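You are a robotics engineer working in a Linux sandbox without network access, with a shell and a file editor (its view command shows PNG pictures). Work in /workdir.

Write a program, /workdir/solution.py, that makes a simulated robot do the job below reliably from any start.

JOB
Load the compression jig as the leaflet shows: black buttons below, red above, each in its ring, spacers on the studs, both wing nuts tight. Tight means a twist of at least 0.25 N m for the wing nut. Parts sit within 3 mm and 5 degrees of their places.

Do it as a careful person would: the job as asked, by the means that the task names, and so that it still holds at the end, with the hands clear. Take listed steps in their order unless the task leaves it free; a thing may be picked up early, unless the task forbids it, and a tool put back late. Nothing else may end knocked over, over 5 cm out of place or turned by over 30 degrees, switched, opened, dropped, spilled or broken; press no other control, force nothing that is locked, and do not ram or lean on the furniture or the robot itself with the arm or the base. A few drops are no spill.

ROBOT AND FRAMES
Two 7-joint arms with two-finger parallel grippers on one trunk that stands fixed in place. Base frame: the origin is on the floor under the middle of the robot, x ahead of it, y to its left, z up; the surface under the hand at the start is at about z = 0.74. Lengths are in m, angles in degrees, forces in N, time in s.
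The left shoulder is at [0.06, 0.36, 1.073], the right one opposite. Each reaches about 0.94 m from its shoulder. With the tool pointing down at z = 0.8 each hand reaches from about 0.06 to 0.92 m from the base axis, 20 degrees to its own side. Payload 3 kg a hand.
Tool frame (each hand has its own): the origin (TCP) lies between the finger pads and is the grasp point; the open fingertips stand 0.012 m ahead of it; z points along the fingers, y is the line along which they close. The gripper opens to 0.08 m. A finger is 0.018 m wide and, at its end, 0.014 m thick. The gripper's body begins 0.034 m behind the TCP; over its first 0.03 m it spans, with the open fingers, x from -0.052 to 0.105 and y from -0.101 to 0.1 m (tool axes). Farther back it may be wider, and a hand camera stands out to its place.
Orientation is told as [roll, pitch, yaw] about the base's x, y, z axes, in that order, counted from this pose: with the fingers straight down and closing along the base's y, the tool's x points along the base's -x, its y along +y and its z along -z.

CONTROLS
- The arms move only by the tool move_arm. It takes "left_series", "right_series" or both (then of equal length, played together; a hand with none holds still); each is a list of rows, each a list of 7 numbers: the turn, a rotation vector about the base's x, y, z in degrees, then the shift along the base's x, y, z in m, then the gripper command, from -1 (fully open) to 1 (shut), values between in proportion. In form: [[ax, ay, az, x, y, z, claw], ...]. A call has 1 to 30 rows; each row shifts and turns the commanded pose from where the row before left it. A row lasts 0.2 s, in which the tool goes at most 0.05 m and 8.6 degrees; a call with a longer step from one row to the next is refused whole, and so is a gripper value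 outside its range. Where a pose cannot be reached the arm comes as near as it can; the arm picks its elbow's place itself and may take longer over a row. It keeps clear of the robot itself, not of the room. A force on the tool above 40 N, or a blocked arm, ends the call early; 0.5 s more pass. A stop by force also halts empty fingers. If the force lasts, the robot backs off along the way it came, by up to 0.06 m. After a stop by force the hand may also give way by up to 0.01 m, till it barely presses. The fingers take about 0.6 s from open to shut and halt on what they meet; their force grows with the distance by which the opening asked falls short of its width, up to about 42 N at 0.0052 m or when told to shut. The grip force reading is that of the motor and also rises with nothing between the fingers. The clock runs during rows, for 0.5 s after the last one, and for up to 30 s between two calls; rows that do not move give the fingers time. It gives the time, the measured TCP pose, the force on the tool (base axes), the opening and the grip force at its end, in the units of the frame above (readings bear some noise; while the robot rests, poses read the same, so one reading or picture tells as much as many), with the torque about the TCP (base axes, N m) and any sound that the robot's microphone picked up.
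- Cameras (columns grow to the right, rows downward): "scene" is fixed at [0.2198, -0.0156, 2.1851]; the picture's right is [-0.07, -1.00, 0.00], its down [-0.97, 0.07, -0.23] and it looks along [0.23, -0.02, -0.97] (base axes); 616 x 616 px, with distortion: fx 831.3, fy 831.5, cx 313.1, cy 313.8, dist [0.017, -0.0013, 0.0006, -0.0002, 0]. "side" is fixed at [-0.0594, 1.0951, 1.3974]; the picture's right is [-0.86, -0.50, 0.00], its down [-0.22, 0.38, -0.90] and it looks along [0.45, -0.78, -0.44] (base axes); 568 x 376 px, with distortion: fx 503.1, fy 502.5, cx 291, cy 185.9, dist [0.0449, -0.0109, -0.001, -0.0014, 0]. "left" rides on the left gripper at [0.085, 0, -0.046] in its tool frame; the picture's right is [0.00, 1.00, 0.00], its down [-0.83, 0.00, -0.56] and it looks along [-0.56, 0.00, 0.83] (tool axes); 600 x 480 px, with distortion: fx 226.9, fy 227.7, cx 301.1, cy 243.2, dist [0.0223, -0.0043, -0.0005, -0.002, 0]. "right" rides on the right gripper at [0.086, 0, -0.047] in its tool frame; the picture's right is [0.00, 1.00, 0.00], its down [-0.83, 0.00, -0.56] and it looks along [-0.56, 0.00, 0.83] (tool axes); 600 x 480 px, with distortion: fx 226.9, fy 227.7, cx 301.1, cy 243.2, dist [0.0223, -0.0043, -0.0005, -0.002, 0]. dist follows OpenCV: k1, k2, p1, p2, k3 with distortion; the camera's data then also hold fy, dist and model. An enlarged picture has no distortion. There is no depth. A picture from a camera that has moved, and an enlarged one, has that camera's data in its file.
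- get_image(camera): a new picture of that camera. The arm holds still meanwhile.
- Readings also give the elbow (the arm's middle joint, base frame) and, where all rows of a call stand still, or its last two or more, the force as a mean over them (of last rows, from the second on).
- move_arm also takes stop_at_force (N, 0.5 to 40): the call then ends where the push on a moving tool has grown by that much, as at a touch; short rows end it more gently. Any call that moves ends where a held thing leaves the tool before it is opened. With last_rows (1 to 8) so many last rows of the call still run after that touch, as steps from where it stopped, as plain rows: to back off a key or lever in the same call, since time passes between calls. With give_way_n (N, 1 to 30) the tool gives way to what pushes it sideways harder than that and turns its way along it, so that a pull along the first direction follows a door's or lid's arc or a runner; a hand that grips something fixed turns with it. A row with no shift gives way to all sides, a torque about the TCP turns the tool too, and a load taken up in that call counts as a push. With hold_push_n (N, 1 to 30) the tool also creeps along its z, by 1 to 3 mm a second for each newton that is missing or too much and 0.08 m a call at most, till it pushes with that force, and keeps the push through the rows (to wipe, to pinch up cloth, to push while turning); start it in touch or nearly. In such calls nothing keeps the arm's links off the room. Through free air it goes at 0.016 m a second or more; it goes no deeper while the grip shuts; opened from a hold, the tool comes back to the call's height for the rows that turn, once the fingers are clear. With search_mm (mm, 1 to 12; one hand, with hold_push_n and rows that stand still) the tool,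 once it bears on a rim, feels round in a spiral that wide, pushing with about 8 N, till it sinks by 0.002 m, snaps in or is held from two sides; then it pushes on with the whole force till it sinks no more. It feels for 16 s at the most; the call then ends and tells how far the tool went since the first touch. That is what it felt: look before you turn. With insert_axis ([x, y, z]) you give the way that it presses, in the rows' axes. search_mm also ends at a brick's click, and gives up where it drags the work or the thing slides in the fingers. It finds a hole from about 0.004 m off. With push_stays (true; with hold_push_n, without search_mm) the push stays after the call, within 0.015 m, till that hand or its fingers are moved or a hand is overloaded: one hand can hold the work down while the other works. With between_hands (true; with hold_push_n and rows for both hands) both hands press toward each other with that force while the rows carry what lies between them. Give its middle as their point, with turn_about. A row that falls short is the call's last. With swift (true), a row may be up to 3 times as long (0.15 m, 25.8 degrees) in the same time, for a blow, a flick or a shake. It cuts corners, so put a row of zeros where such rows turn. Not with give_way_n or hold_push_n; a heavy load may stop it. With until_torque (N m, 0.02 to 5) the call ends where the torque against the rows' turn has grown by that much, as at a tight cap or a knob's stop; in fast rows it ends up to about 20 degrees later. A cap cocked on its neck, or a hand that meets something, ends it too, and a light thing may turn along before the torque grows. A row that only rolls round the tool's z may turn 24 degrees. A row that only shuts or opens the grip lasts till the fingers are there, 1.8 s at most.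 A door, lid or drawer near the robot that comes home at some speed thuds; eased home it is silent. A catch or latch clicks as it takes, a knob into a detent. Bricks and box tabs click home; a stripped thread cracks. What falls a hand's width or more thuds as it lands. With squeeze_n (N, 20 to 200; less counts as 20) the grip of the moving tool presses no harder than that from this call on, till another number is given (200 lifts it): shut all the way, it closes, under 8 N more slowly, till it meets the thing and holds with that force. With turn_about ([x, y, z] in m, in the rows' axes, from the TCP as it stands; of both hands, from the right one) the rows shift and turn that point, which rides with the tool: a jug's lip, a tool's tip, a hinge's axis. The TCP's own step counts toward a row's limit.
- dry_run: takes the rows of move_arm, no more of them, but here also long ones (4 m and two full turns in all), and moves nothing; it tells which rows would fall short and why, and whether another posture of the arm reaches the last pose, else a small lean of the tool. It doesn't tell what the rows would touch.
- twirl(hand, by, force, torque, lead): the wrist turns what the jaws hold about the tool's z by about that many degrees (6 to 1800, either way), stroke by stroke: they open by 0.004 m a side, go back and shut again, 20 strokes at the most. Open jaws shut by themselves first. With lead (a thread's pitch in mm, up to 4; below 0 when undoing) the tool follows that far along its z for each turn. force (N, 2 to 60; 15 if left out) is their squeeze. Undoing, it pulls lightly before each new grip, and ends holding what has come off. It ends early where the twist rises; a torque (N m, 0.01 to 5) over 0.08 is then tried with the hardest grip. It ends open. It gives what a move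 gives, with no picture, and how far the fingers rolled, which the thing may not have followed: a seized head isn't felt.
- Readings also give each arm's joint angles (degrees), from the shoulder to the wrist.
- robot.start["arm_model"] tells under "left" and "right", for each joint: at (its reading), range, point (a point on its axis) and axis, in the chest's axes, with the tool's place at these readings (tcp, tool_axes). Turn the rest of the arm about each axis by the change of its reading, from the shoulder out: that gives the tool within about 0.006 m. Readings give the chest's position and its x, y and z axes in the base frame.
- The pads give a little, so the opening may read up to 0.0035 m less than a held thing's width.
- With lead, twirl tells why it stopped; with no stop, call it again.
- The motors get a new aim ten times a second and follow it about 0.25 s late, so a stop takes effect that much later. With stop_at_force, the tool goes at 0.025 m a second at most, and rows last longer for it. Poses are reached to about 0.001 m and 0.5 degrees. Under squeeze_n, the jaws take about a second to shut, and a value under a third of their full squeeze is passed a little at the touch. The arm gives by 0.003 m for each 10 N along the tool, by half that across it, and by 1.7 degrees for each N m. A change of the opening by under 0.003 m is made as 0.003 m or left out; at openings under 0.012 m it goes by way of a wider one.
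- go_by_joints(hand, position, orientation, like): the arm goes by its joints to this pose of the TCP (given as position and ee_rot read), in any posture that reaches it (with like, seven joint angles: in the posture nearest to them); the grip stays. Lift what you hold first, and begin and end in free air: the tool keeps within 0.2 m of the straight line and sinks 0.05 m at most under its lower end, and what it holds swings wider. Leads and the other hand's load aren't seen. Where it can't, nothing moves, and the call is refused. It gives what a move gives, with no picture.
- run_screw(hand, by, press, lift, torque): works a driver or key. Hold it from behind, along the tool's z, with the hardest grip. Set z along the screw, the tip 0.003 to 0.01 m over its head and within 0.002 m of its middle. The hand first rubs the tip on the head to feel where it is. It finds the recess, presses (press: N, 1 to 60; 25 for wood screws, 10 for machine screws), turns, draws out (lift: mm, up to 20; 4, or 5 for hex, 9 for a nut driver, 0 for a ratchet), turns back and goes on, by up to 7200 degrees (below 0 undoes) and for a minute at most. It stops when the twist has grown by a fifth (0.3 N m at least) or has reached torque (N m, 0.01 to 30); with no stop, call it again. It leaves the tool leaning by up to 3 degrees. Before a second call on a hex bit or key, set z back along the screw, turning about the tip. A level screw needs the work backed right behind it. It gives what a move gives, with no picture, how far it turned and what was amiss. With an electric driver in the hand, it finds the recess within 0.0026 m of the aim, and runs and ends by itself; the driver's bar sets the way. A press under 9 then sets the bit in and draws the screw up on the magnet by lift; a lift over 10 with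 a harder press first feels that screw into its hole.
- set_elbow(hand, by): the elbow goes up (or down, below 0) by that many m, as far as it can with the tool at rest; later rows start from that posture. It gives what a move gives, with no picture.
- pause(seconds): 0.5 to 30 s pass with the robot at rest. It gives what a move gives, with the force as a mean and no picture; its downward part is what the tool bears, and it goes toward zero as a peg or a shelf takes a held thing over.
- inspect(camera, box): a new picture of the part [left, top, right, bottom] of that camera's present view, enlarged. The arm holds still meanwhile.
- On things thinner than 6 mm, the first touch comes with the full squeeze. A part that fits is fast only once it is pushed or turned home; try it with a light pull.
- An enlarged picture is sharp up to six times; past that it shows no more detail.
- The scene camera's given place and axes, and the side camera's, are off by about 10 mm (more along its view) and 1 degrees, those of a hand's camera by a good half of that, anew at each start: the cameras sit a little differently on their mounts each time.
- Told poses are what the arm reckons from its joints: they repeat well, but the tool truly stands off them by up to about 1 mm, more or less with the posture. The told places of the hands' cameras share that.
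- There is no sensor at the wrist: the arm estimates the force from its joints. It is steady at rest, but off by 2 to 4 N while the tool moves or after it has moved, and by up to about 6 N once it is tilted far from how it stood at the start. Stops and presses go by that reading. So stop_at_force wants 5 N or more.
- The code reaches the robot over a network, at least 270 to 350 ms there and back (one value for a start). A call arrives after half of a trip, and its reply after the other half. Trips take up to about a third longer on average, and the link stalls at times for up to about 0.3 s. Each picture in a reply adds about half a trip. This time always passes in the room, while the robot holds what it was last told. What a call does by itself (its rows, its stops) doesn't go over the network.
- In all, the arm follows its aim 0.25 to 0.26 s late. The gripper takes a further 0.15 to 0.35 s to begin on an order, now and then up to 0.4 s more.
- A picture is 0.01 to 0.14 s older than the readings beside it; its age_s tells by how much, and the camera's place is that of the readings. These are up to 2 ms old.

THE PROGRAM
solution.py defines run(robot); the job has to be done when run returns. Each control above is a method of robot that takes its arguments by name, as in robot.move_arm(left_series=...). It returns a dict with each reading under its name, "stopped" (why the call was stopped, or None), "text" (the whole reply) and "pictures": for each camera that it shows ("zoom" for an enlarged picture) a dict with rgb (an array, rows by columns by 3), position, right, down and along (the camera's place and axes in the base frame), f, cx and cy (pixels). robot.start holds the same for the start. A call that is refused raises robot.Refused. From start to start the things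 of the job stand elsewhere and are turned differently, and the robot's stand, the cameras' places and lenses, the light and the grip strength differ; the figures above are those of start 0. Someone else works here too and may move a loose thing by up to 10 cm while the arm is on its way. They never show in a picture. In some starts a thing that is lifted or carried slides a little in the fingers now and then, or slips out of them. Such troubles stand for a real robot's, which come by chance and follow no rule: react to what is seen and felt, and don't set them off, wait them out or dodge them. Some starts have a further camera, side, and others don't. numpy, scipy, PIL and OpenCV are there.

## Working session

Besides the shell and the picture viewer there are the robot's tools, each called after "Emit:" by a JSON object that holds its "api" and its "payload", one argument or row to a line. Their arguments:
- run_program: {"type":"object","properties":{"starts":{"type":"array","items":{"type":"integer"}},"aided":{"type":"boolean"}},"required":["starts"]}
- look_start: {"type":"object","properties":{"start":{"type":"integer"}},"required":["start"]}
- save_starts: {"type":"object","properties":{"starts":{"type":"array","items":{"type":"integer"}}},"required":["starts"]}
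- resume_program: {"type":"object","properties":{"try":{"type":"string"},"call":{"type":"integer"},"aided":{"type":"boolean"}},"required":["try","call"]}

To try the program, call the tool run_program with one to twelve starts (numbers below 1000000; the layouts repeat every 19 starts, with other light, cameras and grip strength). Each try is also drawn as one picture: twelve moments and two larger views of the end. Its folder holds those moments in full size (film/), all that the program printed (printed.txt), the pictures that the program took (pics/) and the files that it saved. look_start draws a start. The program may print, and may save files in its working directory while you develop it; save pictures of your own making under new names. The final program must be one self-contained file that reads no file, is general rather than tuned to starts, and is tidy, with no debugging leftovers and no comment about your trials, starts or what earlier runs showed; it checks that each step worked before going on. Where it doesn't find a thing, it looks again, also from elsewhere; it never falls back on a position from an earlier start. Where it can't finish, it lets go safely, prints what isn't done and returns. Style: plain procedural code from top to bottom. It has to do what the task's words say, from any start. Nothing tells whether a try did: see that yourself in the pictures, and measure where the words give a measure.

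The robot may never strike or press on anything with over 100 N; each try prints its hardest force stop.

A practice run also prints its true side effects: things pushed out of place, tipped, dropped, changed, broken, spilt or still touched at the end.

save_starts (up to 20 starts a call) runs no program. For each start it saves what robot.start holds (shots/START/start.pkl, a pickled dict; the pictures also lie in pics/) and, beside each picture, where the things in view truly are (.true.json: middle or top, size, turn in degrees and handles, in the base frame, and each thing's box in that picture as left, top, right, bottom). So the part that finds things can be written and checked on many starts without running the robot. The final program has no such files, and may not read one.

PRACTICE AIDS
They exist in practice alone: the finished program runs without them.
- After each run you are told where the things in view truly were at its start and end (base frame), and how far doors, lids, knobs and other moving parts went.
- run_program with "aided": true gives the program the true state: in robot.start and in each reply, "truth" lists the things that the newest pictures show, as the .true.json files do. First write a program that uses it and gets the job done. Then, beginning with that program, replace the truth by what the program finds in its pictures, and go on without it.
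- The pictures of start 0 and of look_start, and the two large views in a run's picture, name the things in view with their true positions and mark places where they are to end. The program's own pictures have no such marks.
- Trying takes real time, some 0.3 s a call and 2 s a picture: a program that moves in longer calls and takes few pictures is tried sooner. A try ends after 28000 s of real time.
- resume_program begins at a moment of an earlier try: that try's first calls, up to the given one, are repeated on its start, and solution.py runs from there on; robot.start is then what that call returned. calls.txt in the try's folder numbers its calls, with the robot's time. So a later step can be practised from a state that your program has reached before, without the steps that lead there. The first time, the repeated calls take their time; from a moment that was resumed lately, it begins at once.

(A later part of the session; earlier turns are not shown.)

```bash
cd /workdir; cat src/c_shapes.py src/d_fit.py
```

```text
# ---------------------------------------------------------------- shapes
# A shape has edges (rows of point, direction and a flag for painted lines), rods (upright
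# cylinders, whose outline depends on the viewpoint), solids (convex sets of planes) and a skin
# of points. A pose is the middle of a thing's underside and the matrix of its axes.

def straight(a, b, spacing=0.003):
    count = int(np.linalg.norm(b - a) / spacing) + 1
    points = a + np.outer((np.arange(count) + 0.5) / count, b - a)
    return np.c_[points, np.tile((b - a) / np.linalg.norm(b - a), (count, 1)), np.zeros(count)]


def circle(x, z, radius, painted=False):
    angle = np.linspace(0, 2 * np.pi, 6 + int(radius / 0.0004), endpoint=False)
    cos, sin, one = np.cos(angle), np.sin(angle), np.ones(len(angle))
    return np.c_[x + radius * cos, radius * sin, z * one, -sin, cos, 0 * one, painted * one]


def marks(*edges):
    return SimpleNamespace(edges=list(edges), rods=[], solids=[], skin=[])


def convex(points):
    return np.unique(ConvexHull(points).equations.round(7), axis=0)


def cylinder(x, radius, low, high, bevel=0.0002):
    rims = [circle(x, low + bevel, radius - bevel), circle(x, high - bevel, radius - bevel)]
    skin = [circle(x, z, radius)[::2] for z in np.linspace(low, high, 2 + int((high - low) / 0.008))]
    return SimpleNamespace(edges=rims, rods=[(x, radius, low, high)], solids=[convex(np.vstack([rim[::2, :3] for rim in rims]))], skin=skin)


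def prism(near, far):
    near, far = np.array(near), np.array(far)
    edges = [straight(a, b) for a, b in [*zip(near, np.roll(near, 1, 0)), *zip(far, np.roll(far, 1, 0)), *zip(near, far)]]
    return SimpleNamespace(edges=edges, rods=[], solids=[convex(np.vstack([near, far]))], skin=edges)


def slab(length, width, low, high, bevel):
    corners = ((1, 1), (1, -1), (-1, -1), (-1, 1))
    block = prism([(x * length / 2, y * width / 2, low) for x, y in corners],
                  [(x * (length / 2 - bevel), y * (width / 2 - bevel), high) for x, y in corners])
    block.skin = block.skin + [straight(np.array([-length / 2, y, high]), np.array([length / 2, y, high]), 0.008)
                               for y in np.arange(0.006 - width / 2, width / 2, 0.012)]
    return block


def joined(*pieces):
    return SimpleNamespace(edges=np.vstack([e for p in pieces for e in p.edges]), rods=[r for p in pieces for r in p.rods],
                           solids=[c for p in pieces for c in p.solids], skin=np.vstack([k for p in pieces for k in p.skin])[:, :3])


def rings(z):
    return marks(*[circle(x, z, RING_RADIUS, painted=True) for x in RINGS])


def wing(side):
    corners = ((0.007, 0.002), (0.012, 0.0045), (0.021, 0.0145), (0.020, 0.021), (0.0115, 0.021), (0.007, 0.0115))
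    return prism(*[[(side * x, y, z) for x, z in corners] for y in (-0.0018, 0.0018)])


STUDS = (-0.0665, 0.0665)
RINGS = (0.0, -0.035, 0.035)
RING_RADIUS, BASE_TOP, STUD_TOP, REST_TOP = 0.01582, 0.018, 0.073, 0.014
HEIGHT = {"spacer": 0.0094, "black": 0.0125, "red": 0.0125, "middle": 0.008, "top": 0.008, "nut": 0.021}
WIDTH = {"spacer": 0.022, "black": 0.029, "red": 0.029, "middle": 0.048, "top": 0.048, "nut": 0.018}
PLATES, BUTTONS = ("middle", "top"), ("black", "red")
PLATE = [slab(0.166, 0.048, 0, 0.008, 0.0004), marks(*[circle(x, 0.008, 0.0048) for x in STUDS])]
SHAPES = {
    "jig": joined(slab(0.1796, 0.0696, 0.002, BASE_TOP, 0.0005), rings(BASE_TOP),
                  *[cylinder(x, 0.0039, BASE_TOP, 0.071) for x in STUDS], marks(*[circle(x, STUD_TOP, 0.003) for x in STUDS])),
    "spacer": joined(cylinder(0, 0.011, 0, 0.0094), marks(circle(0, 0.0094, 0.005), circle(0, 0, 0.005))),
    "black": joined(cylinder(0, 0.0145, 0, 0.0125)),
    "red": joined(cylinder(0, 0.0145, 0, 0.0125)),
    "middle": joined(*PLATE, rings(0.008)),
    "top": joined(*PLATE),
    "nut": joined(cylinder(0, 0.009, 0, 0.0115), wing(1), wing(-1), marks(circle(0, 0.0115, 0.0042), circle(0, 0, 0.0042))),
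}


def upright(x, y, z, yaw=0.0):
    return np.array([x, y, z]), turn([0, 0, yaw])


def spot(pose, local):
    return pose[0] + np.asarray(local) @ pose[1].T


def chained(outer, inner):
    return spot(outer, inner[0]), outer[1] @ inner[1]


def inverse(pose):
    return -pose[0] @ pose[1], pose[1].T


def nudged(pose, change):
    """The pose shifted and turned along its own axes."""
    return spot(pose, change[:3]), pose[1] @ turn(change[3:])


def lean(pose):
    return np.degrees(np.arccos(np.clip(pose[1][2, 2], -1, 1)))


def placed_solids(solids, pose):
    return [np.c_[c[:, :3] @ pose[1].T, c[:, 3] - c[:, :3] @ pose[1].T @ pose[0]] for c in solids]


def hand_boxes(opening):
    """The palm, camera, wrist and fingers as boxes (lowest and highest corner) in the tool's frame."""
    half = opening / 2
    boxes = [((-0.021, -0.102, -0.065), (0.021, 0.102, -0.034)), ((-0.032, -0.102, -0.105), (0.032, 0.102, -0.055)),
             ((-0.053, -0.04, -0.1), (-0.02, 0.04, -0.044)), ((0.02, -0.014, -0.1), (0.108, 0.014, -0.0485)),
             ((-0.055, -0.055, -0.25), (0.055, 0.055, -0.1))]
    for reach, thick, low, high in ((0.009, 0.014, -0.007, 0.012), (0.011, 0.027, -0.034, -0.007)):
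        boxes += [((-reach, half, low), (reach, half + thick, high)), ((-reach, -half - thick, low), (reach, -half, high))]
    return np.array(boxes)


def box_solid(low, high):
    return np.c_[np.vstack([np.eye(3), -np.eye(3)]), np.r_[-high, low]]


def unhidden(points, eye, solids):
    """Which points have a free line of sight to the eye."""
    free = np.ones(len(points), bool)
    for planes in solids:
        outside = points @ planes[:, :3].T + planes[:, 3] + 0.0003
        rate = (eye - points) @ planes[:, :3].T + 1e-12
        crossing = -outside / rate
        enter = np.where(rate < 0, crossing, 0).max(1, initial=0)
        leave = np.where(rate > 0, crossing, 1).min(1, initial=1)
        free &= enter >= leave
    return free


# ---------------------------------------------------------------- pictures and edge fitting

def told_camera(picture):
    left, _, right = np.linalg.svd(np.array([picture["right"], picture["down"], picture["along"]]).T)
    return np.array(picture["position"]), left @ right


def as_view(s, hand, picture):
    """A picture with its corrected camera, its shade of white and the hand's own parts that block it."""
    rgb, told = picture["rgb"].astype(np.float32), told_camera(picture)
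    tool = chained(told, inverse(s.told_mount[hand]))
    screens = [box_solid(low - 0.001, high + 0.001) for low, high in hand_boxes(s.now[hand + "_width"])[[0, 5, 6, 7, 8]]]
    some = rgb[::4, ::4].reshape(-1, 3)
    return SimpleNamespace(
        hand=hand, rgb=rgb, told=told, camera=nudged(told, s.mount_error[hand]), screens=placed_solids(screens, tool),
        focal=np.array([picture["f"], picture.get("fy", picture["f"])]), centre=np.array([picture["cx"], picture["cy"]]),
        dist=picture.get("dist", np.zeros(5)), white=np.median(some[some.min(1) >= np.percentile(some.min(1), 65)], axis=0),
        strength=None)


def snap(s, hand, points=None, margin=0.015):
    """A new view from a hand's camera; enlarged to the given points, if there are any."""
    if points is None:
        return as_view(s, hand, order(s, "get_image", camera=hand)["pictures"][hand])
    camera = nudged(chained(tool_pose(s.stance[hand]), s.told_mount[hand]), s.mount_error[hand])
    lens = s.lens[hand]
    frame, pixels = np.array(lens.rgb.shape[1::-1]), project(lens, points, camera)
    size = np.linalg.norm(points.mean(0) - camera[0]) / lens.focal[0]
    low, high = np.clip(pixels.min(0) - margin / size, 0, frame), np.clip(pixels.max(0) + margin / size, 0, frame)
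    extent = frame * np.clip(((high - low) / frame).max(), min(0.00028 / size, 0.9), 1)
    corner = np.clip((low + high - extent) / 2, 0, frame - extent)
    box = [int(value) for value in np.r_[corner, corner + extent]]
    return as_view(s, hand, order(s, "inspect", camera=hand, box=box)["pictures"]["zoom"])


def project(view, points, camera=None):
    """The pixels of points; those far out of the field of view get pixels outside the picture."""
    eye, axes = camera or view.camera
    local = (points - eye) @ axes
    depth = np.maximum(local[..., 2], 1e-4)
    x, y = np.clip(local[..., 0] / depth, -1.7, 1.7), np.clip(local[..., 1] / depth, -1.7, 1.7)
    k1, k2, p1, p2 = view.dist[:4]
    r2 = x * x + y * y
    gain = 1 + k1 * r2 + k2 * r2 * r2 + 2 * p1 * y + 2 * p2 * x
    return np.stack([x * gain + p2 * r2, y * gain + p1 * r2], -1) * view.focal + view.centre


def in_picture(view, pixels, border=4):
    return ((pixels > border) & (pixels < np.array(view.rgb.shape[1::-1]) - 1 - border)).all(-1)


def sample(image, pixels):
    pixels = pixels.astype(np.float32)
    return cv2.remap(image, pixels[..., 0], pixels[..., 1], cv2.INTER_LINEAR, borderMode=cv2.BORDER_REPLICATE)


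def seen_edges(view, kind, pose, screens):
    """The edge points of a thing that show in the view: in its own frame, with their normals in the picture."""
    shape, edges = SHAPES[kind], [SHAPES[kind].edges]
    eye = (view.camera[0] - pose[0]) @ pose[1]
    for x, radius, low, high in shape.rods:
        away = np.hypot(eye[0] - x, eye[1])
        for side in (-1, 1) if away > radius else ():
            angle = np.arctan2(eye[1], eye[0] - x) + side * np.arccos(radius / away)
            foot = np.array([x + radius * np.cos(angle), radius * np.sin(angle), low])
            edges.append(straight(foot, foot + UP * (high - low), 0.002))
    edges = np.vstack(edges)
    edges = edges[unhidden(edges[:, :3], eye, shape.solids)]
    points = spot(pose, edges[:, :3])
    pixels = project(view, points)
    along = project(view, spot(pose, edges[:, :3] + 1e-4 * edges[:, 3:6])) - pixels
    normals = along[:, ::-1] * [1, -1] / (np.linalg.norm(along, axis=1, keepdims=True) + 1e-12)
    keep = in_picture(view, pixels) & unhidden(points, view.camera[0], view.screens + screens)
    return edges[keep, :3], normals[keep], edges[keep, 6] > 0


def edge_strength(view):
    """Maps from 0 to 1 for eight directions of steps in colour, then for eight of dark lines."""
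    if view.strength is None:
        smooth = cv2.GaussianBlur(view.rgb, (0, 0), 1.0)
        grey = smooth.mean(2)
        level = cv2.GaussianBlur(grey, (0, 0), 3) + 20
        gx, gy = (cv2.Sobel(smooth, cv2.CV_32F, *d, scale=1 / 8) for d in ((1, 0), (0, 1)))
        xx, xy, yy = (gx * gx).mean(2), (gx * gy).mean(2), (gy * gy).mean(2)
        hxx, hxy, hyy = (cv2.Sobel(grey, cv2.CV_32F, *d, scale=1 / 4) for d in ((2, 0), (1, 1), (0, 2)))
        steps, lines = [], []
        for angle in np.arange(8) * np.pi / 8:
            cc, cs, ss = (np.float32(v) for v in (np.cos(angle) ** 2, np.sin(2 * angle), np.sin(angle) ** 2))
            across = np.maximum(cc * xx + cs * xy + ss * yy, 0)
            steps.append(np.sqrt(across) - np.sqrt(np.maximum(xx + yy - across, 0)))
            across = cc * hxx + cs * hxy + ss * hyy
            lines.append(2 * (across - np.abs(hxx + hyy - across)))
        contrast = np.maximum(np.array(steps + lines), 0) / level
        view.strength = contrast ** 2 / (contrast ** 2 + 0.02 ** 2)
    return view.strength


def pixel_size(view, point):
    return max((point - view.camera[0]) @ view.camera[1][:, 2], 0.03) / view.focal[0]


def rough_fits(views, kind, poses, screens, span, step):
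    """Tries each pose at level shifts of up to span; gives the shifted poses, best first."""
    ticks = np.arange(-round(span / step), round(span / step) + 1) * step
    shifts = np.array(list(product(ticks, ticks, [0.0])))
    scores = np.zeros((len(poses), len(shifts)))
    for view in views:
        size = 2 * int(0.4 * step / pixel_size(view, poses[0][0]) + 0.5) + 1
        maps = np.array([cv2.blur(cv2.dilate(m, np.ones((size, size))), (3, 3)) for m in edge_strength(view)])
        for score, pose in zip(scores, poses):
            points, normals, painted = seen_edges(view, kind, pose, screens)
            layer = np.round(np.arctan2(normals[:, 1], normals[:, 0]) * 8 / np.pi).astype(int) % 8 + 8 * painted
            pixels = project(view, spot(pose, points) + shifts[:, None])
            u, v = np.clip(np.round(pixels).astype(int), 0, np.array(maps.shape[:0:-1]) - 1).transpose(2, 0, 1)
            score += (maps[layer, v, u] * in_picture(view, pixels)).sum(1) / (len(points) + 10)
    return [(poses[k][0] + shifts[scores[k].argmax()], poses[k][1]) for k in np.argsort(-scores.max(1))]


def nearest_edges(view, pixels, normals, painted, reach, line_width):
    """For each pixel the offset along its normal to the best edge within reach, and that edge's contrast."""
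    gap = int(np.clip(round(2 * line_width), 3, 10))
    ticks = np.arange(-2 * reach - gap, 2 * reach + gap + 1) / 2
    middle = pixels[:, None] + ticks[None, :, None] * normals[:, None]
    along = normals[:, None, ::-1] * [1, -1]
    profile = sum(sample(view.rgb, middle + k * along) for k in (-1.5, 0, 1.5)) / 3
    profile = np.stack([cv2.GaussianBlur(np.ascontiguousarray(profile[..., c]), (7, 1), 1.3) for c in range(3)], -1)
    grey = profile.mean(2)
    step = np.sqrt(((np.roll(profile, -1, 1) - np.roll(profile, 1, 1)) ** 2).mean(2))
    line = (np.roll(grey, gap, 1) + np.roll(grey, -gap, 1)) / 2 - grey
    contrast = np.where(painted[:, None], line / 2, step)[:, gap:-gap] / (grey.mean(1, keepdims=True) + 20)
    ticks = ticks[gap:-gap]
    peaks = (contrast[:, 1:-1] >= contrast[:, :-2]) & (contrast[:, 1:-1] > contrast[:, 2:])
    merit = peaks * np.minimum(contrast[:, 1:-1], 0.04 + contrast[:, 1:-1] / 4) * np.exp(-(ticks[1:-1] / reach) ** 2)
    best, rows = merit.argmax(1) + 1, np.arange(len(pixels))
    before, top, after = (contrast[rows, best + k] for k in (-1, 0, 1))
    offset = ticks[best] + np.clip(0.25 * (before - after) / np.minimum(before - 2 * top + after, -1e-9), -0.25, 0.25)
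    return offset, top * (merit.max(1) > 0)


def edge_misses(view, kind, pose, screens, reach):
    """For a thing's seen edge points: their place, normal, pixel, offset to the picture's edge and trust in it."""
    points, normals, painted = seen_edges(view, kind, pose, screens)
    pixels = project(view, spot(pose, points))
    if not len(points):
        return points, normals, painted, pixels, np.zeros(0), np.zeros(0)
    offset, contrast = nearest_edges(view, pixels, normals, painted, reach, 0.0012 / pixel_size(view, pose[0]))
    return points, normals, painted, pixels, offset, np.clip(contrast / 0.012 - 0.5, 0, 1)


def fine_fit(views, kind, start, screens, slack):
    """Moves a pose onto the pictures' edges; slack is how far it may be off along and about its own axes.
    Gives the pose and the share of the shape's edges that the pictures confirm."""
    change, slack = np.zeros(6), np.asarray(slack)
    for reach in (6, 4, 3, 2, 2):
        pose, columns = nudged(start, change), []
        for view in views:
            points, normals, painted, pixels, offset, trust = edge_misses(view, kind, pose, screens, reach)
            slopes = [((project(view, spot(nudged(start, change + d), points)) - pixels) * normals).sum(1) * 1e3
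                      for d in np.diag(slack * 1e-3)]
            scale = np.full(len(points), max(0.6, 0.00025 / pixel_size(view, pose[0])))
            columns.append(np.array([painted, offset, trust, scale, *slopes]))
        painted, offset, trust, scale, *slopes = np.hstack(columns)
        slopes, move_by = np.array(slopes).T, np.zeros(6)
        for spread in (reach / 2, reach / 3, 0, 0):
            weight = trust * (1 + 2 * painted) / (1 + ((offset - slopes @ move_by) / np.maximum(spread, scale)) ** 2)
            weighted = slopes.T * weight / (4 * scale) ** 2
            move_by = np.linalg.solve(weighted @ slopes + np.eye(6), weighted @ offset - change / slack)
        change += move_by * slack
    agreed = trust * (np.abs(offset - slopes @ move_by) < 1.7 * scale)
    return nudged(start, change), agreed.sum() / (len(agreed) + 5)


def fit(views, kind, poses, screens, slack, span=0.006, step=0.0015):
    """The best fit near any of the poses, and how well it is confirmed."""
    starts = rough_fits(views, kind, poses, screens, span, step)[:3]
    return max((fine_fit(views, kind, start, screens, slack) for start in starts), key=lambda found: found[1])
```

```bash
cd /workdir; cat src/e_find.py src/f_look.py
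```

```text
# ---------------------------------------------------------------- colours and maps of the bench

CELL = 0.002
GRID = np.dstack(np.meshgrid(np.arange(0.14, 1.16, CELL), np.arange(-0.72, 0.72, CELL), indexing="ij"))


def ramp(value, zero, one):
    return np.clip((value - zero) / (one - zero), 0, 1)


def tints(colours):
    """How much colours, given as shares of white, look like a red button, the top plate, a spacer or none of them."""
    red, green, blue = np.moveaxis(np.log(colours + 0.04), -1, 0)
    shares = {"red": ramp(red - green, 0.4, 0.7), "top": ramp(blue - red, 0.35, 0.6)}
    shares["spacer"] = ramp(green - blue, 0.2, 0.5) * (1 - shares["red"])
    return shares, 1 - np.max(list(shares.values()), axis=0)


def colour_agrees(view, kind, pose, screens):
    skin = SHAPES[kind].skin
    points = spot(pose, skin.mean(0) + 0.75 * (skin - skin.mean(0)))
    pixels = project(view, points)
    pixels = pixels[in_picture(view, pixels) & unhidden(points, view.camera[0], view.screens + screens)]
    if len(pixels) < 5:
        return False
    colour = np.median(sample(view.rgb, pixels[None])[0], axis=0) / view.white
    shares, plain = tints(colour)
    return shares.get(kind, plain) > 0.4 and (kind != "black" or colour.mean() < 0.55)


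def disc(radius):
    count = round(radius / CELL)
    return (np.hypot(*np.mgrid[-count:count + 1, -count:count + 1]) <= count + 0.3).astype(np.uint8)


def averaged(image, kernel):
    return cv2.filter2D(image.astype(np.float32), -1, kernel / kernel.sum())


def cell(place):
    return tuple(np.clip(np.round((place[:2] - GRID[0, 0]) / CELL).astype(int), 0, np.array(GRID.shape[:2]) - 1))


def flattened(view, z):
    """The view as a map of the level z: its colours as shares of white, and which cells it shows."""
    points = np.dstack([GRID, np.full(GRID.shape[:2], z)])
    pixels, coarse = project(view, points), points[::3, ::3]
    free = unhidden(coarse.reshape(-1, 3), view.camera[0], view.screens).reshape(coarse.shape[:2])
    free = cv2.resize(cv2.erode(free.astype(np.uint8), np.ones((7, 7))), GRID.shape[1::-1])
    blur = 0.3 * CELL * view.focal[0] / (view.camera[0][2] - z)
    return sample(cv2.GaussianBlur(view.rgb, (0, 0), blur), pixels) / view.white, in_picture(view, pixels) & (free > 0)


def likeness(view, z):
    """Maps of how much each cell looks like each sort of thing, and the weight of the view at each cell."""
    colours, shown = flattened(view, z)
    grey = colours.mean(2)
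    around = cv2.morphologyEx(cv2.blur(np.where(shown, grey, 0), (3, 3)), cv2.MORPH_CLOSE, np.ones((31, 31)))
    maps, plain = tints(colours)
    maps["black"] = plain * ramp(grey / np.clip(around, 0.7, 1.3), 0.5, 0.35)
    maps["nut"] = (plain - maps["black"]) * ramp(grey / np.maximum(around, 0.6), 0.92, 0.75)
    maps["bench"] = plain - maps["black"] - maps["nut"]
    eye = view.camera[0]
    slant = np.linalg.norm(GRID - eye[:2], axis=2) / (eye[2] - z)
    return maps, shown / (1 + slant ** 2) ** 3


def merged_maps(views, z):
    """The views' likeness maps as a weighted mean, and which cells any of them shows."""
    each = [likeness(view, z) for view in views]
    total = sum(weight for _, weight in each)
    return {key: sum(maps[key] * weight for maps, weight in each) / (total + 1e-9) for key in each[0][0]}, total > 0


def bench_top(maps):
    """The largest stretch of bare bench, with the things on it."""
    bare = cv2.morphologyEx((maps["bench"] > 0.6).astype(np.uint8), cv2.MORPH_OPEN, disc(0.01))
    outlines, _ = cv2.findContours(bare, cv2.RETR_EXTERNAL, cv2.CHAIN_APPROX_SIMPLE)
    return cv2.drawContours(np.zeros_like(bare), [max(outlines, key=cv2.contourArea)], 0, 1, -1) > 0


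def clutter_points(maps, shown, top):
    """Points on the plates' rest and on what stands at the back, where the leaflet leans away from the robot."""
    border = (np.cumsum(top, axis=0) > 20) & ~top & shown & (cv2.dilate(top.astype(np.uint8), disc(0.012)) > 0)
    feet, blue = GRID[::4, ::4][border[::4, ::4]], GRID[::3, ::3][(top & (maps["top"] > 0.6))[::3, ::3]]
    layers = [(feet + [0.6 * z, 0], z) for z in np.arange(0.005, 0.2, 0.015)] + [(blue, 0.005)]
    return np.vstack([np.c_[places, np.full(len(places), BENCH + z)] for places, z in layers])


def peaks(score, least, spacing):
    """The places and scores of a map's peaks, highest first."""
    score, found = score.astype(np.float32), []
    while score.max() > least:
        row, column = np.unravel_index(score.argmax(), score.shape)
        found.append((GRID[row, column], float(score[row, column])))
        cv2.circle(score, (int(column), int(row)), round(spacing / CELL), 0, -1)
    return found


def blob_scores(maps, kind):
    """How much each cell looks like the middle of a small part."""
    radius = 0.012 if kind == "nut" else WIDTH[kind] / 2 - 0.002
    surround = disc(0.032) - np.pad(disc(0.022), 5)
    return averaged(maps[kind], disc(radius)) - averaged(maps[kind], surround) - 0.4 * averaged(1 - maps["bench"], surround)


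def ring_rows(view):
    """Where a view shows three rings in a row: place, yaw and score, best first."""
    colours, shown = flattened(view, BENCH + 0.02)
    grey = colours.mean(2)
    lines = ramp(cv2.morphologyEx(grey, cv2.MORPH_BLACKHAT, np.ones((5, 5))) / (grey + 0.1), 0, 0.12) * shown
    radius = np.hypot(*np.mgrid[-10:11, -10:11]) * CELL
    ring = averaged(lines, np.exp(-((radius - RING_RADIUS) / 0.0015) ** 2)) - averaged(lines, disc(0.011))
    yaws = np.arange(0, 180, 3)
    rows = np.array([np.min([np.roll(ring, np.round(towards(yaw)[:2] * x / CELL).astype(int), (0, 1)) for x in RINGS], axis=0)
                     for yaw in yaws])
    return [(place, yaws[rows[(slice(None), *cell(place))].argmax()], score) for place, score in peaks(rows.max(0), 0.3, 0.06)]


def blue_bars(maps):
    """Where the maps show something blue of about a plate's size: place and yaw."""
    blue = cv2.morphologyEx((maps["top"] > 0.5).astype(np.uint8), cv2.MORPH_CLOSE, disc(0.006))
    outlines, _ = cv2.findContours(cv2.morphologyEx(blue, cv2.MORPH_OPEN, disc(0.018)), cv2.RETR_EXTERNAL, cv2.CHAIN_APPROX_NONE)
    found = []
    for outline in outlines:
        (x, y), sides, angle = cv2.minAreaRect(GRID[outline[:, 0, 1], outline[:, 0, 0]].astype(np.float32))
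        if 0.12 < max(sides) < 0.21 and min(sides) < 0.085:
            found.append((np.array([x, y]), angle + 90 * (sides[1] > sides[0])))
    return found


# ---------------------------------------------------------------- finding things

LEVEL = [0.005, 0.005, 0.0002, 0.1, 0.1, 4]
FREE = [0.005, 0.005, 0.005, 8, 8, 8]
SURE = 0.55


def stacked(s):
    """The jig and the parts on it, as kinds and poses."""
    return [("jig", s.jig)] + [(seat.kind, chained(s.jig, seat.filled)) for seat in s.seats if seat.filled]


def solids_of(things):
    return [solid for kind, pose in things for solid in placed_solids(SHAPES[kind].solids, pose)]


def others(s, thing=None):
    return stacked(s) + [(other.kind, other.pose) for other in s.loose if other is not thing]


def covers(kind, pose, place, margin):
    """Whether a thing's outline, widened by the margin, takes in a place."""
    local = (np.r_[place[:2], pose[0][2]] - pose[0]) @ pose[1]
    return bool((np.abs(local[:2]) < np.abs(SHAPES[kind].skin[:, :2]).max(0) + margin).all())


def turned_about(pose, angles):
    return [(pose[0], turn([0, 0, angle]) @ pose[1]) for angle in angles]


def views_of_bench(s, shift):
    views = []
    for hand in HANDS:
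        make_way(s, hand)
        for x, y in ((0.47, 0.26), (0.68, 0.34), (0.66, 0.06)):
            travel(s, hand, within_reach(s, hand, [x + shift[0], (y + shift[1]) * SIDE[hand], 1.08, 0, 14, 0]))
            views.append(snap(s, hand))
    return views


def ringed_things(views):
    """The best sightings of the empty jig and of the middle plate."""
    best = {}
    for view in views:
        for place, yaw, score in ring_rows(view)[:3]:
            fits = {kind: fit([view], kind, [upright(*place, BENCH + z, yaw) for z in levels], [], FREE, 0.012, 0.003)
                    for kind, levels in (("jig", [0]), ("middle", [0, REST_TOP]))}
            kind = max(fits, key=lambda name: fits[name][1])
            if fits[kind][1] + score > best.get(kind, (None, 0.75))[1]:
                best[kind] = upright(*place, BENCH + REST_TOP * (kind == "middle"), yaw), fits[kind][1] + score
    return {kind: pose for kind, (pose, _) in best.items()}


def calibrate(s, hand, kind, pose):
    """Finds how the camera sits on the hand from four views of a row of rings; tells whether they agreed."""
    make_way(s, hand)
    sideways, sightings = towards(heading(pose[0] - s.shoulder[hand]) + 90), []
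    for swing, offset in ((-120, 0.03), (-40, -0.03), (40, 0.03), (120, -0.03)):
        place = np.r_[pose[0][:2], BENCH + 0.135] + offset * sideways
        travel(s, hand, within_reach(s, hand, np.r_[place, 0, 0, easy_yaw(s, hand, place) + swing]))
        view = snap(s, hand, spot(pose, SHAPES[kind].skin), 0.03)
        guesses = [nudged(pose, [0, 0, z, 0, 0, yaw]) for z in (0, -0.01, 0.01) for yaw in (0, -4, 4)]
        seen, quality = fit([view], kind, guesses, [], [0.01, 0.01, 0.01, 2, 2, 3], 0.032, 0.002)
        points, normals, painted, pixels, miss, trust = edge_misses(view, kind, seen, [], 2)
        if quality < 0.4 or trust[painted].sum() < 60:
            return False
        sightings.append((view, points[painted], normals[painted], (pixels + normals * miss[:, None])[painted], trust[painted]))
    slack = np.r_[[0.006] * 3, [0.6] * 3, 0.03, 0.03, 0.0001, 0.001, 0.001, 5, ([0.0003] * 3 + [0.1] * 3) * len(sightings)]

    def misses(scaled):
        mount, target, *wobbles = (scaled * slack).reshape(-1, 6)
        off = [((project(view, spot(nudged(pose, target), points), nudged(nudged(view.told, mount), wobble)) - pixels) * normals).sum(1) * trust
               for (view, points, normals, pixels, trust), wobble in zip(sightings, wobbles)]
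        return np.concatenate([scaled, 2 * np.concatenate(off)])

    solved = least_squares(misses, np.zeros(len(slack)), loss="soft_l1")
    if np.abs(solved.x[12:]).max() > 3 or solved.fun.std() > 0.7:
        return False
    s.mount_error[hand] = solved.x[:6] * slack[:6]
    return True


def get_bearings(s):
    """Finds the jig, calibrates both hands' cameras and lists the parts."""
    waiting = list(HANDS[::-1])
    for shift in s.rng.uniform(-0.05, 0.05, (4, 2)) * np.arange(4).clip(0, 1)[:, None]:
        views = views_of_bench(s, shift)
        ringed = ringed_things(views)
        if "jig" not in ringed:
            continue
        s.jig = ringed["jig"]
        for hand in list(waiting):
            kind = min(ringed, key=lambda name: abs(apart(ringed[name][0], s.shoulder[hand]) - 0.55) + 0.05 * (name != "jig"))
            if calibrate(s, hand, kind, ringed[kind]):
                waiting.remove(hand)
        if not waiting:
            for view in views:
                view.camera = nudged(view.told, s.mount_error[view.hand])
            return take_stock(s, views)
    raise RuntimeError("the jig was not found, or the cameras could not be calibrated on it")


def place_jig(s, views, span=0.006, held=()):
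    """Fits the jig near where it last was; tells whether it is there."""
    wide = span > 0.03
    guesses = turned_about(s.jig, range(-45, 46, 5) if wide else (0, -3, 3))
    screens = solids_of(list(held) + stacked(s)[1:] * (not wide))
    pose, quality = fit(views, "jig", guesses, screens, LEVEL, span, 0.004 if wide else 0.0015 + span / 20)
    if quality < 0.4:
        return False
    s.jig = upright(*pose[0][:2], BENCH, heading(pose[1][:, 0]))
    return True


def nearest_views(views, place):
    """The two views that show a place best."""
    showing = [view for view in views if in_picture(view, project(view, place), 40)
               and unhidden(place[None], view.camera[0], view.screens)[0]]
    return sorted(showing or views, key=lambda view: apart(view.camera[0], place))[:2]


def take_stock(s, views):
    """Lists the loose parts, the clutter and the bare places that the views show."""
    if not place_jig(s, nearest_views(views, s.jig[0]), 0.024):
        place_jig(s, nearest_views(views, s.jig[0]), 0.12)
    maps, shown = merged_maps(views, BENCH + 0.008)
    top = bench_top(maps)
    s.clutter = clutter_points(maps, shown, top)
    s.bare = cv2.distanceTransform((top & (maps["bench"] > 0.6)).astype(np.uint8), cv2.DIST_L2, 5) * CELL
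    s.loose = []
    for kind in (*PLATES, *BUTTONS, "spacer", "nut"):
        wanted = sum(seat.kind == kind and not seat.filled for seat in s.seats)
        if not wanted:
            continue
        if kind in PLATES:
            guesses = blue_bars(maps) if kind == "top" else [row[:2] for view in views for row in ring_rows(view)[:2]]
            found = [fit(nearest_views(views, np.r_[place, BENCH]), kind, [upright(*place, BENCH + z, yaw) for z in (REST_TOP, 0)],
                         [], LEVEL, 0.018, 0.003) for place, yaw in guesses]
        else:
            found = [(upright(*place, BENCH), score) for place, score in peaks(blob_scores(maps, kind), 0.25, WIDTH[kind] * 0.9)]
        doubt = [0.35 * (not top[cell(pose[0])]) + 0.3 * sum(k == kind and apart(p, pose[0]) < 0.012 for k, p in s.blanks) for pose, _ in found]
        for rank in np.argsort([less - score for less, (_, score) in zip(doubt, found)]):
            pose, score = found[rank]
            taken = any(covers(*other, pose[0], 0.012 if kind == "nut" else 0.003) for other in others(s) if other[0] in ("jig", kind) or kind == "nut")
            if wanted and score - doubt[rank] > 0.15 and not taken:
                s.loose.append(SimpleNamespace(kind=kind, pose=pose, tries=0))
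                wanted -= 1


def survey(s):
    take_stock(s, views_of_bench(s, s.rng.uniform(-0.04, 0.04, 2)))


def lookout(s, hand, place, yaw, z=TRAVEL_Z):
    """A stance from which the camera sees a place; beyond reach, one that faces it."""
    stance = np.r_[place[:2], z, 0, 0, yaw]
    if spare_reach(s, hand, stance) < -0.03:
        stance[5] = heading(place - s.shoulder[hand]) + wrap(yaw - heading(place - s.shoulder[hand])) / 3
    stance = within_reach(s, hand, stance)
    stance[5] = easy_yaw(s, hand, stance) + np.clip(wrist_turn(s, hand, stance), -138, 138)
    return stance


def resting_poses(kind, place, yaw, levels):
    """The ways a part may lie at a place, on any of the levels."""
    if kind in PLATES:
        turns = [turn([0, 0, yaw + a]) @ turn([r, t, 0]) for a in (0, -6, 6) for r, t in ((0, 0), (15, 0), (-15, 0), (0, 8), (0, -8))]
    elif kind == "nut":
        turns = [turn([0, 0, a]) @ turn([r, 0, 0]) for r in (0, 70, 110, 180) for a in range(0, 360 if r % 180 else 180, 15)]
    else:
        turns = [np.eye(3)] + [turn([0, 0, a]) @ turn([r, 0, 0]) for r in (30, 60, 90) for a in range(0, 360 if r < 90 else 180, 30)]
    skin = SHAPES[kind].skin
    return [(np.r_[place[:2] - (axes @ skin.mean(0))[:2], z - (skin @ axes[2]).min()], axes) for axes in turns for z in levels]


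def examine(s, hand, thing):
    """Fits a part's pose from where the hand is and, unless it plainly stands upright, from a second side too."""
    kind, place = thing.kind, spot(thing.pose, SHAPES[thing.kind].skin.mean(0))
    screens = solids_of([other for other in others(s, thing) if apart(other[1][0], place) < 0.15])
    views = [snap(s, hand, spot(thing.pose, SHAPES[kind].skin), 0.03)]
    if lean(thing.pose) < 3:
        angles = range(0, 180, 12) if kind == "nut" else (0, -4, 4) if kind in PLATES else [0]
        level = upright(*thing.pose[0], heading(thing.pose[1][:, 0]))
        pose, quality = fit(views, kind, turned_about(level, angles), screens, LEVEL, 0.015)
        if quality > 0.65 and colour_agrees(views[0], kind, pose, screens):
            thing.pose = pose
            return True
    here = s.stance[hand]
    travel(s, hand, lookout(s, hand, place, here[5] - 100 * np.sign(wrist_turn(s, hand, here))))
    views.append(snap(s, hand, spot(thing.pose, SHAPES[kind].skin), 0.03))
    near = obstacles(s, thing, place, 0.1 if kind in PLATES else 0.035)
    levels = np.arange(BENCH, min(near[:, 2].max(initial=BENCH), BENCH + STUD_TOP) + 0.004, 0.007)
    guesses = resting_poses(kind, place, heading(thing.pose[1][:, 0]), levels)
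    pose, quality = fit(views, kind, guesses, screens, FREE, 0.02, 0.002)
    if quality < SURE or not any(colour_agrees(view, kind, pose, screens) for view in views):
        return False
    thing.pose = pose
    return True


def check_stack(s, hand):
    """Looks at the jig from above; a part of the open level that is not in its place counts as loose again."""
    make_way(s, hand)
    across = heading(s.jig[1][:, 1])
    yaw = min((across, across + 180), key=lambda angle: abs(wrap(angle - easy_yaw(s, hand, s.jig[0]))))
    for sides in ([yaw], [yaw + 50, yaw - 50]):
        views = []
        for side in sides:
            travel(s, hand, lookout(s, hand, s.jig[0], side, TRAVEL_Z + 0.025))
            views.append(snap(s, hand, spot(s.jig, SHAPES["jig"].skin)))
        if not place_jig(s, views):
            continue
        misses = [seat for seat in open_level(s) if not check_seat(s, views, seat)]
        if not misses:
            return True
        if len(sides) > 1:
            for seat in misses:
                s.loose.insert(0, SimpleNamespace(kind=seat.kind, pose=chained(s.jig, seat.filled), tries=0))
                seat.filled = None
            return False
    survey(s)
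    return False


def open_level(s):
    """The filled seats that no plate covers."""
    filled = [seat for seat in s.seats if seat.filled]
    floor = max([seat.place[2] for seat in filled if seat.kind in PLATES], default=0)
    return [seat for seat in filled if seat.place[2] >= floor and seat.kind != "nut"]


def check_seat(s, views, seat):
    """Measures where a placed part sits and tells whether that is close enough."""
    screens = solids_of([("jig", s.jig)] + [(other.kind, chained(s.jig, other.filled)) for other in s.seats if other.filled and other is not seat])
    slack = [0.003, 0.003, 0.0003, 0.3, 0.3, 2] if len(views) == 1 else [0.003, 0.003, 0.002, 3, 3, 2]
    pose, quality = fit(views, seat.kind, [chained(s.jig, upright(*seat.place))], screens, slack)
    if quality < SURE or not colour_agrees(views[0], seat.kind, pose, screens):
        return False
    seat.filled = chained(inverse(s.jig), pose)
    return np.linalg.norm(seat.filled[0] - seat.place) < 0.002 and lean(seat.filled) < 3
```

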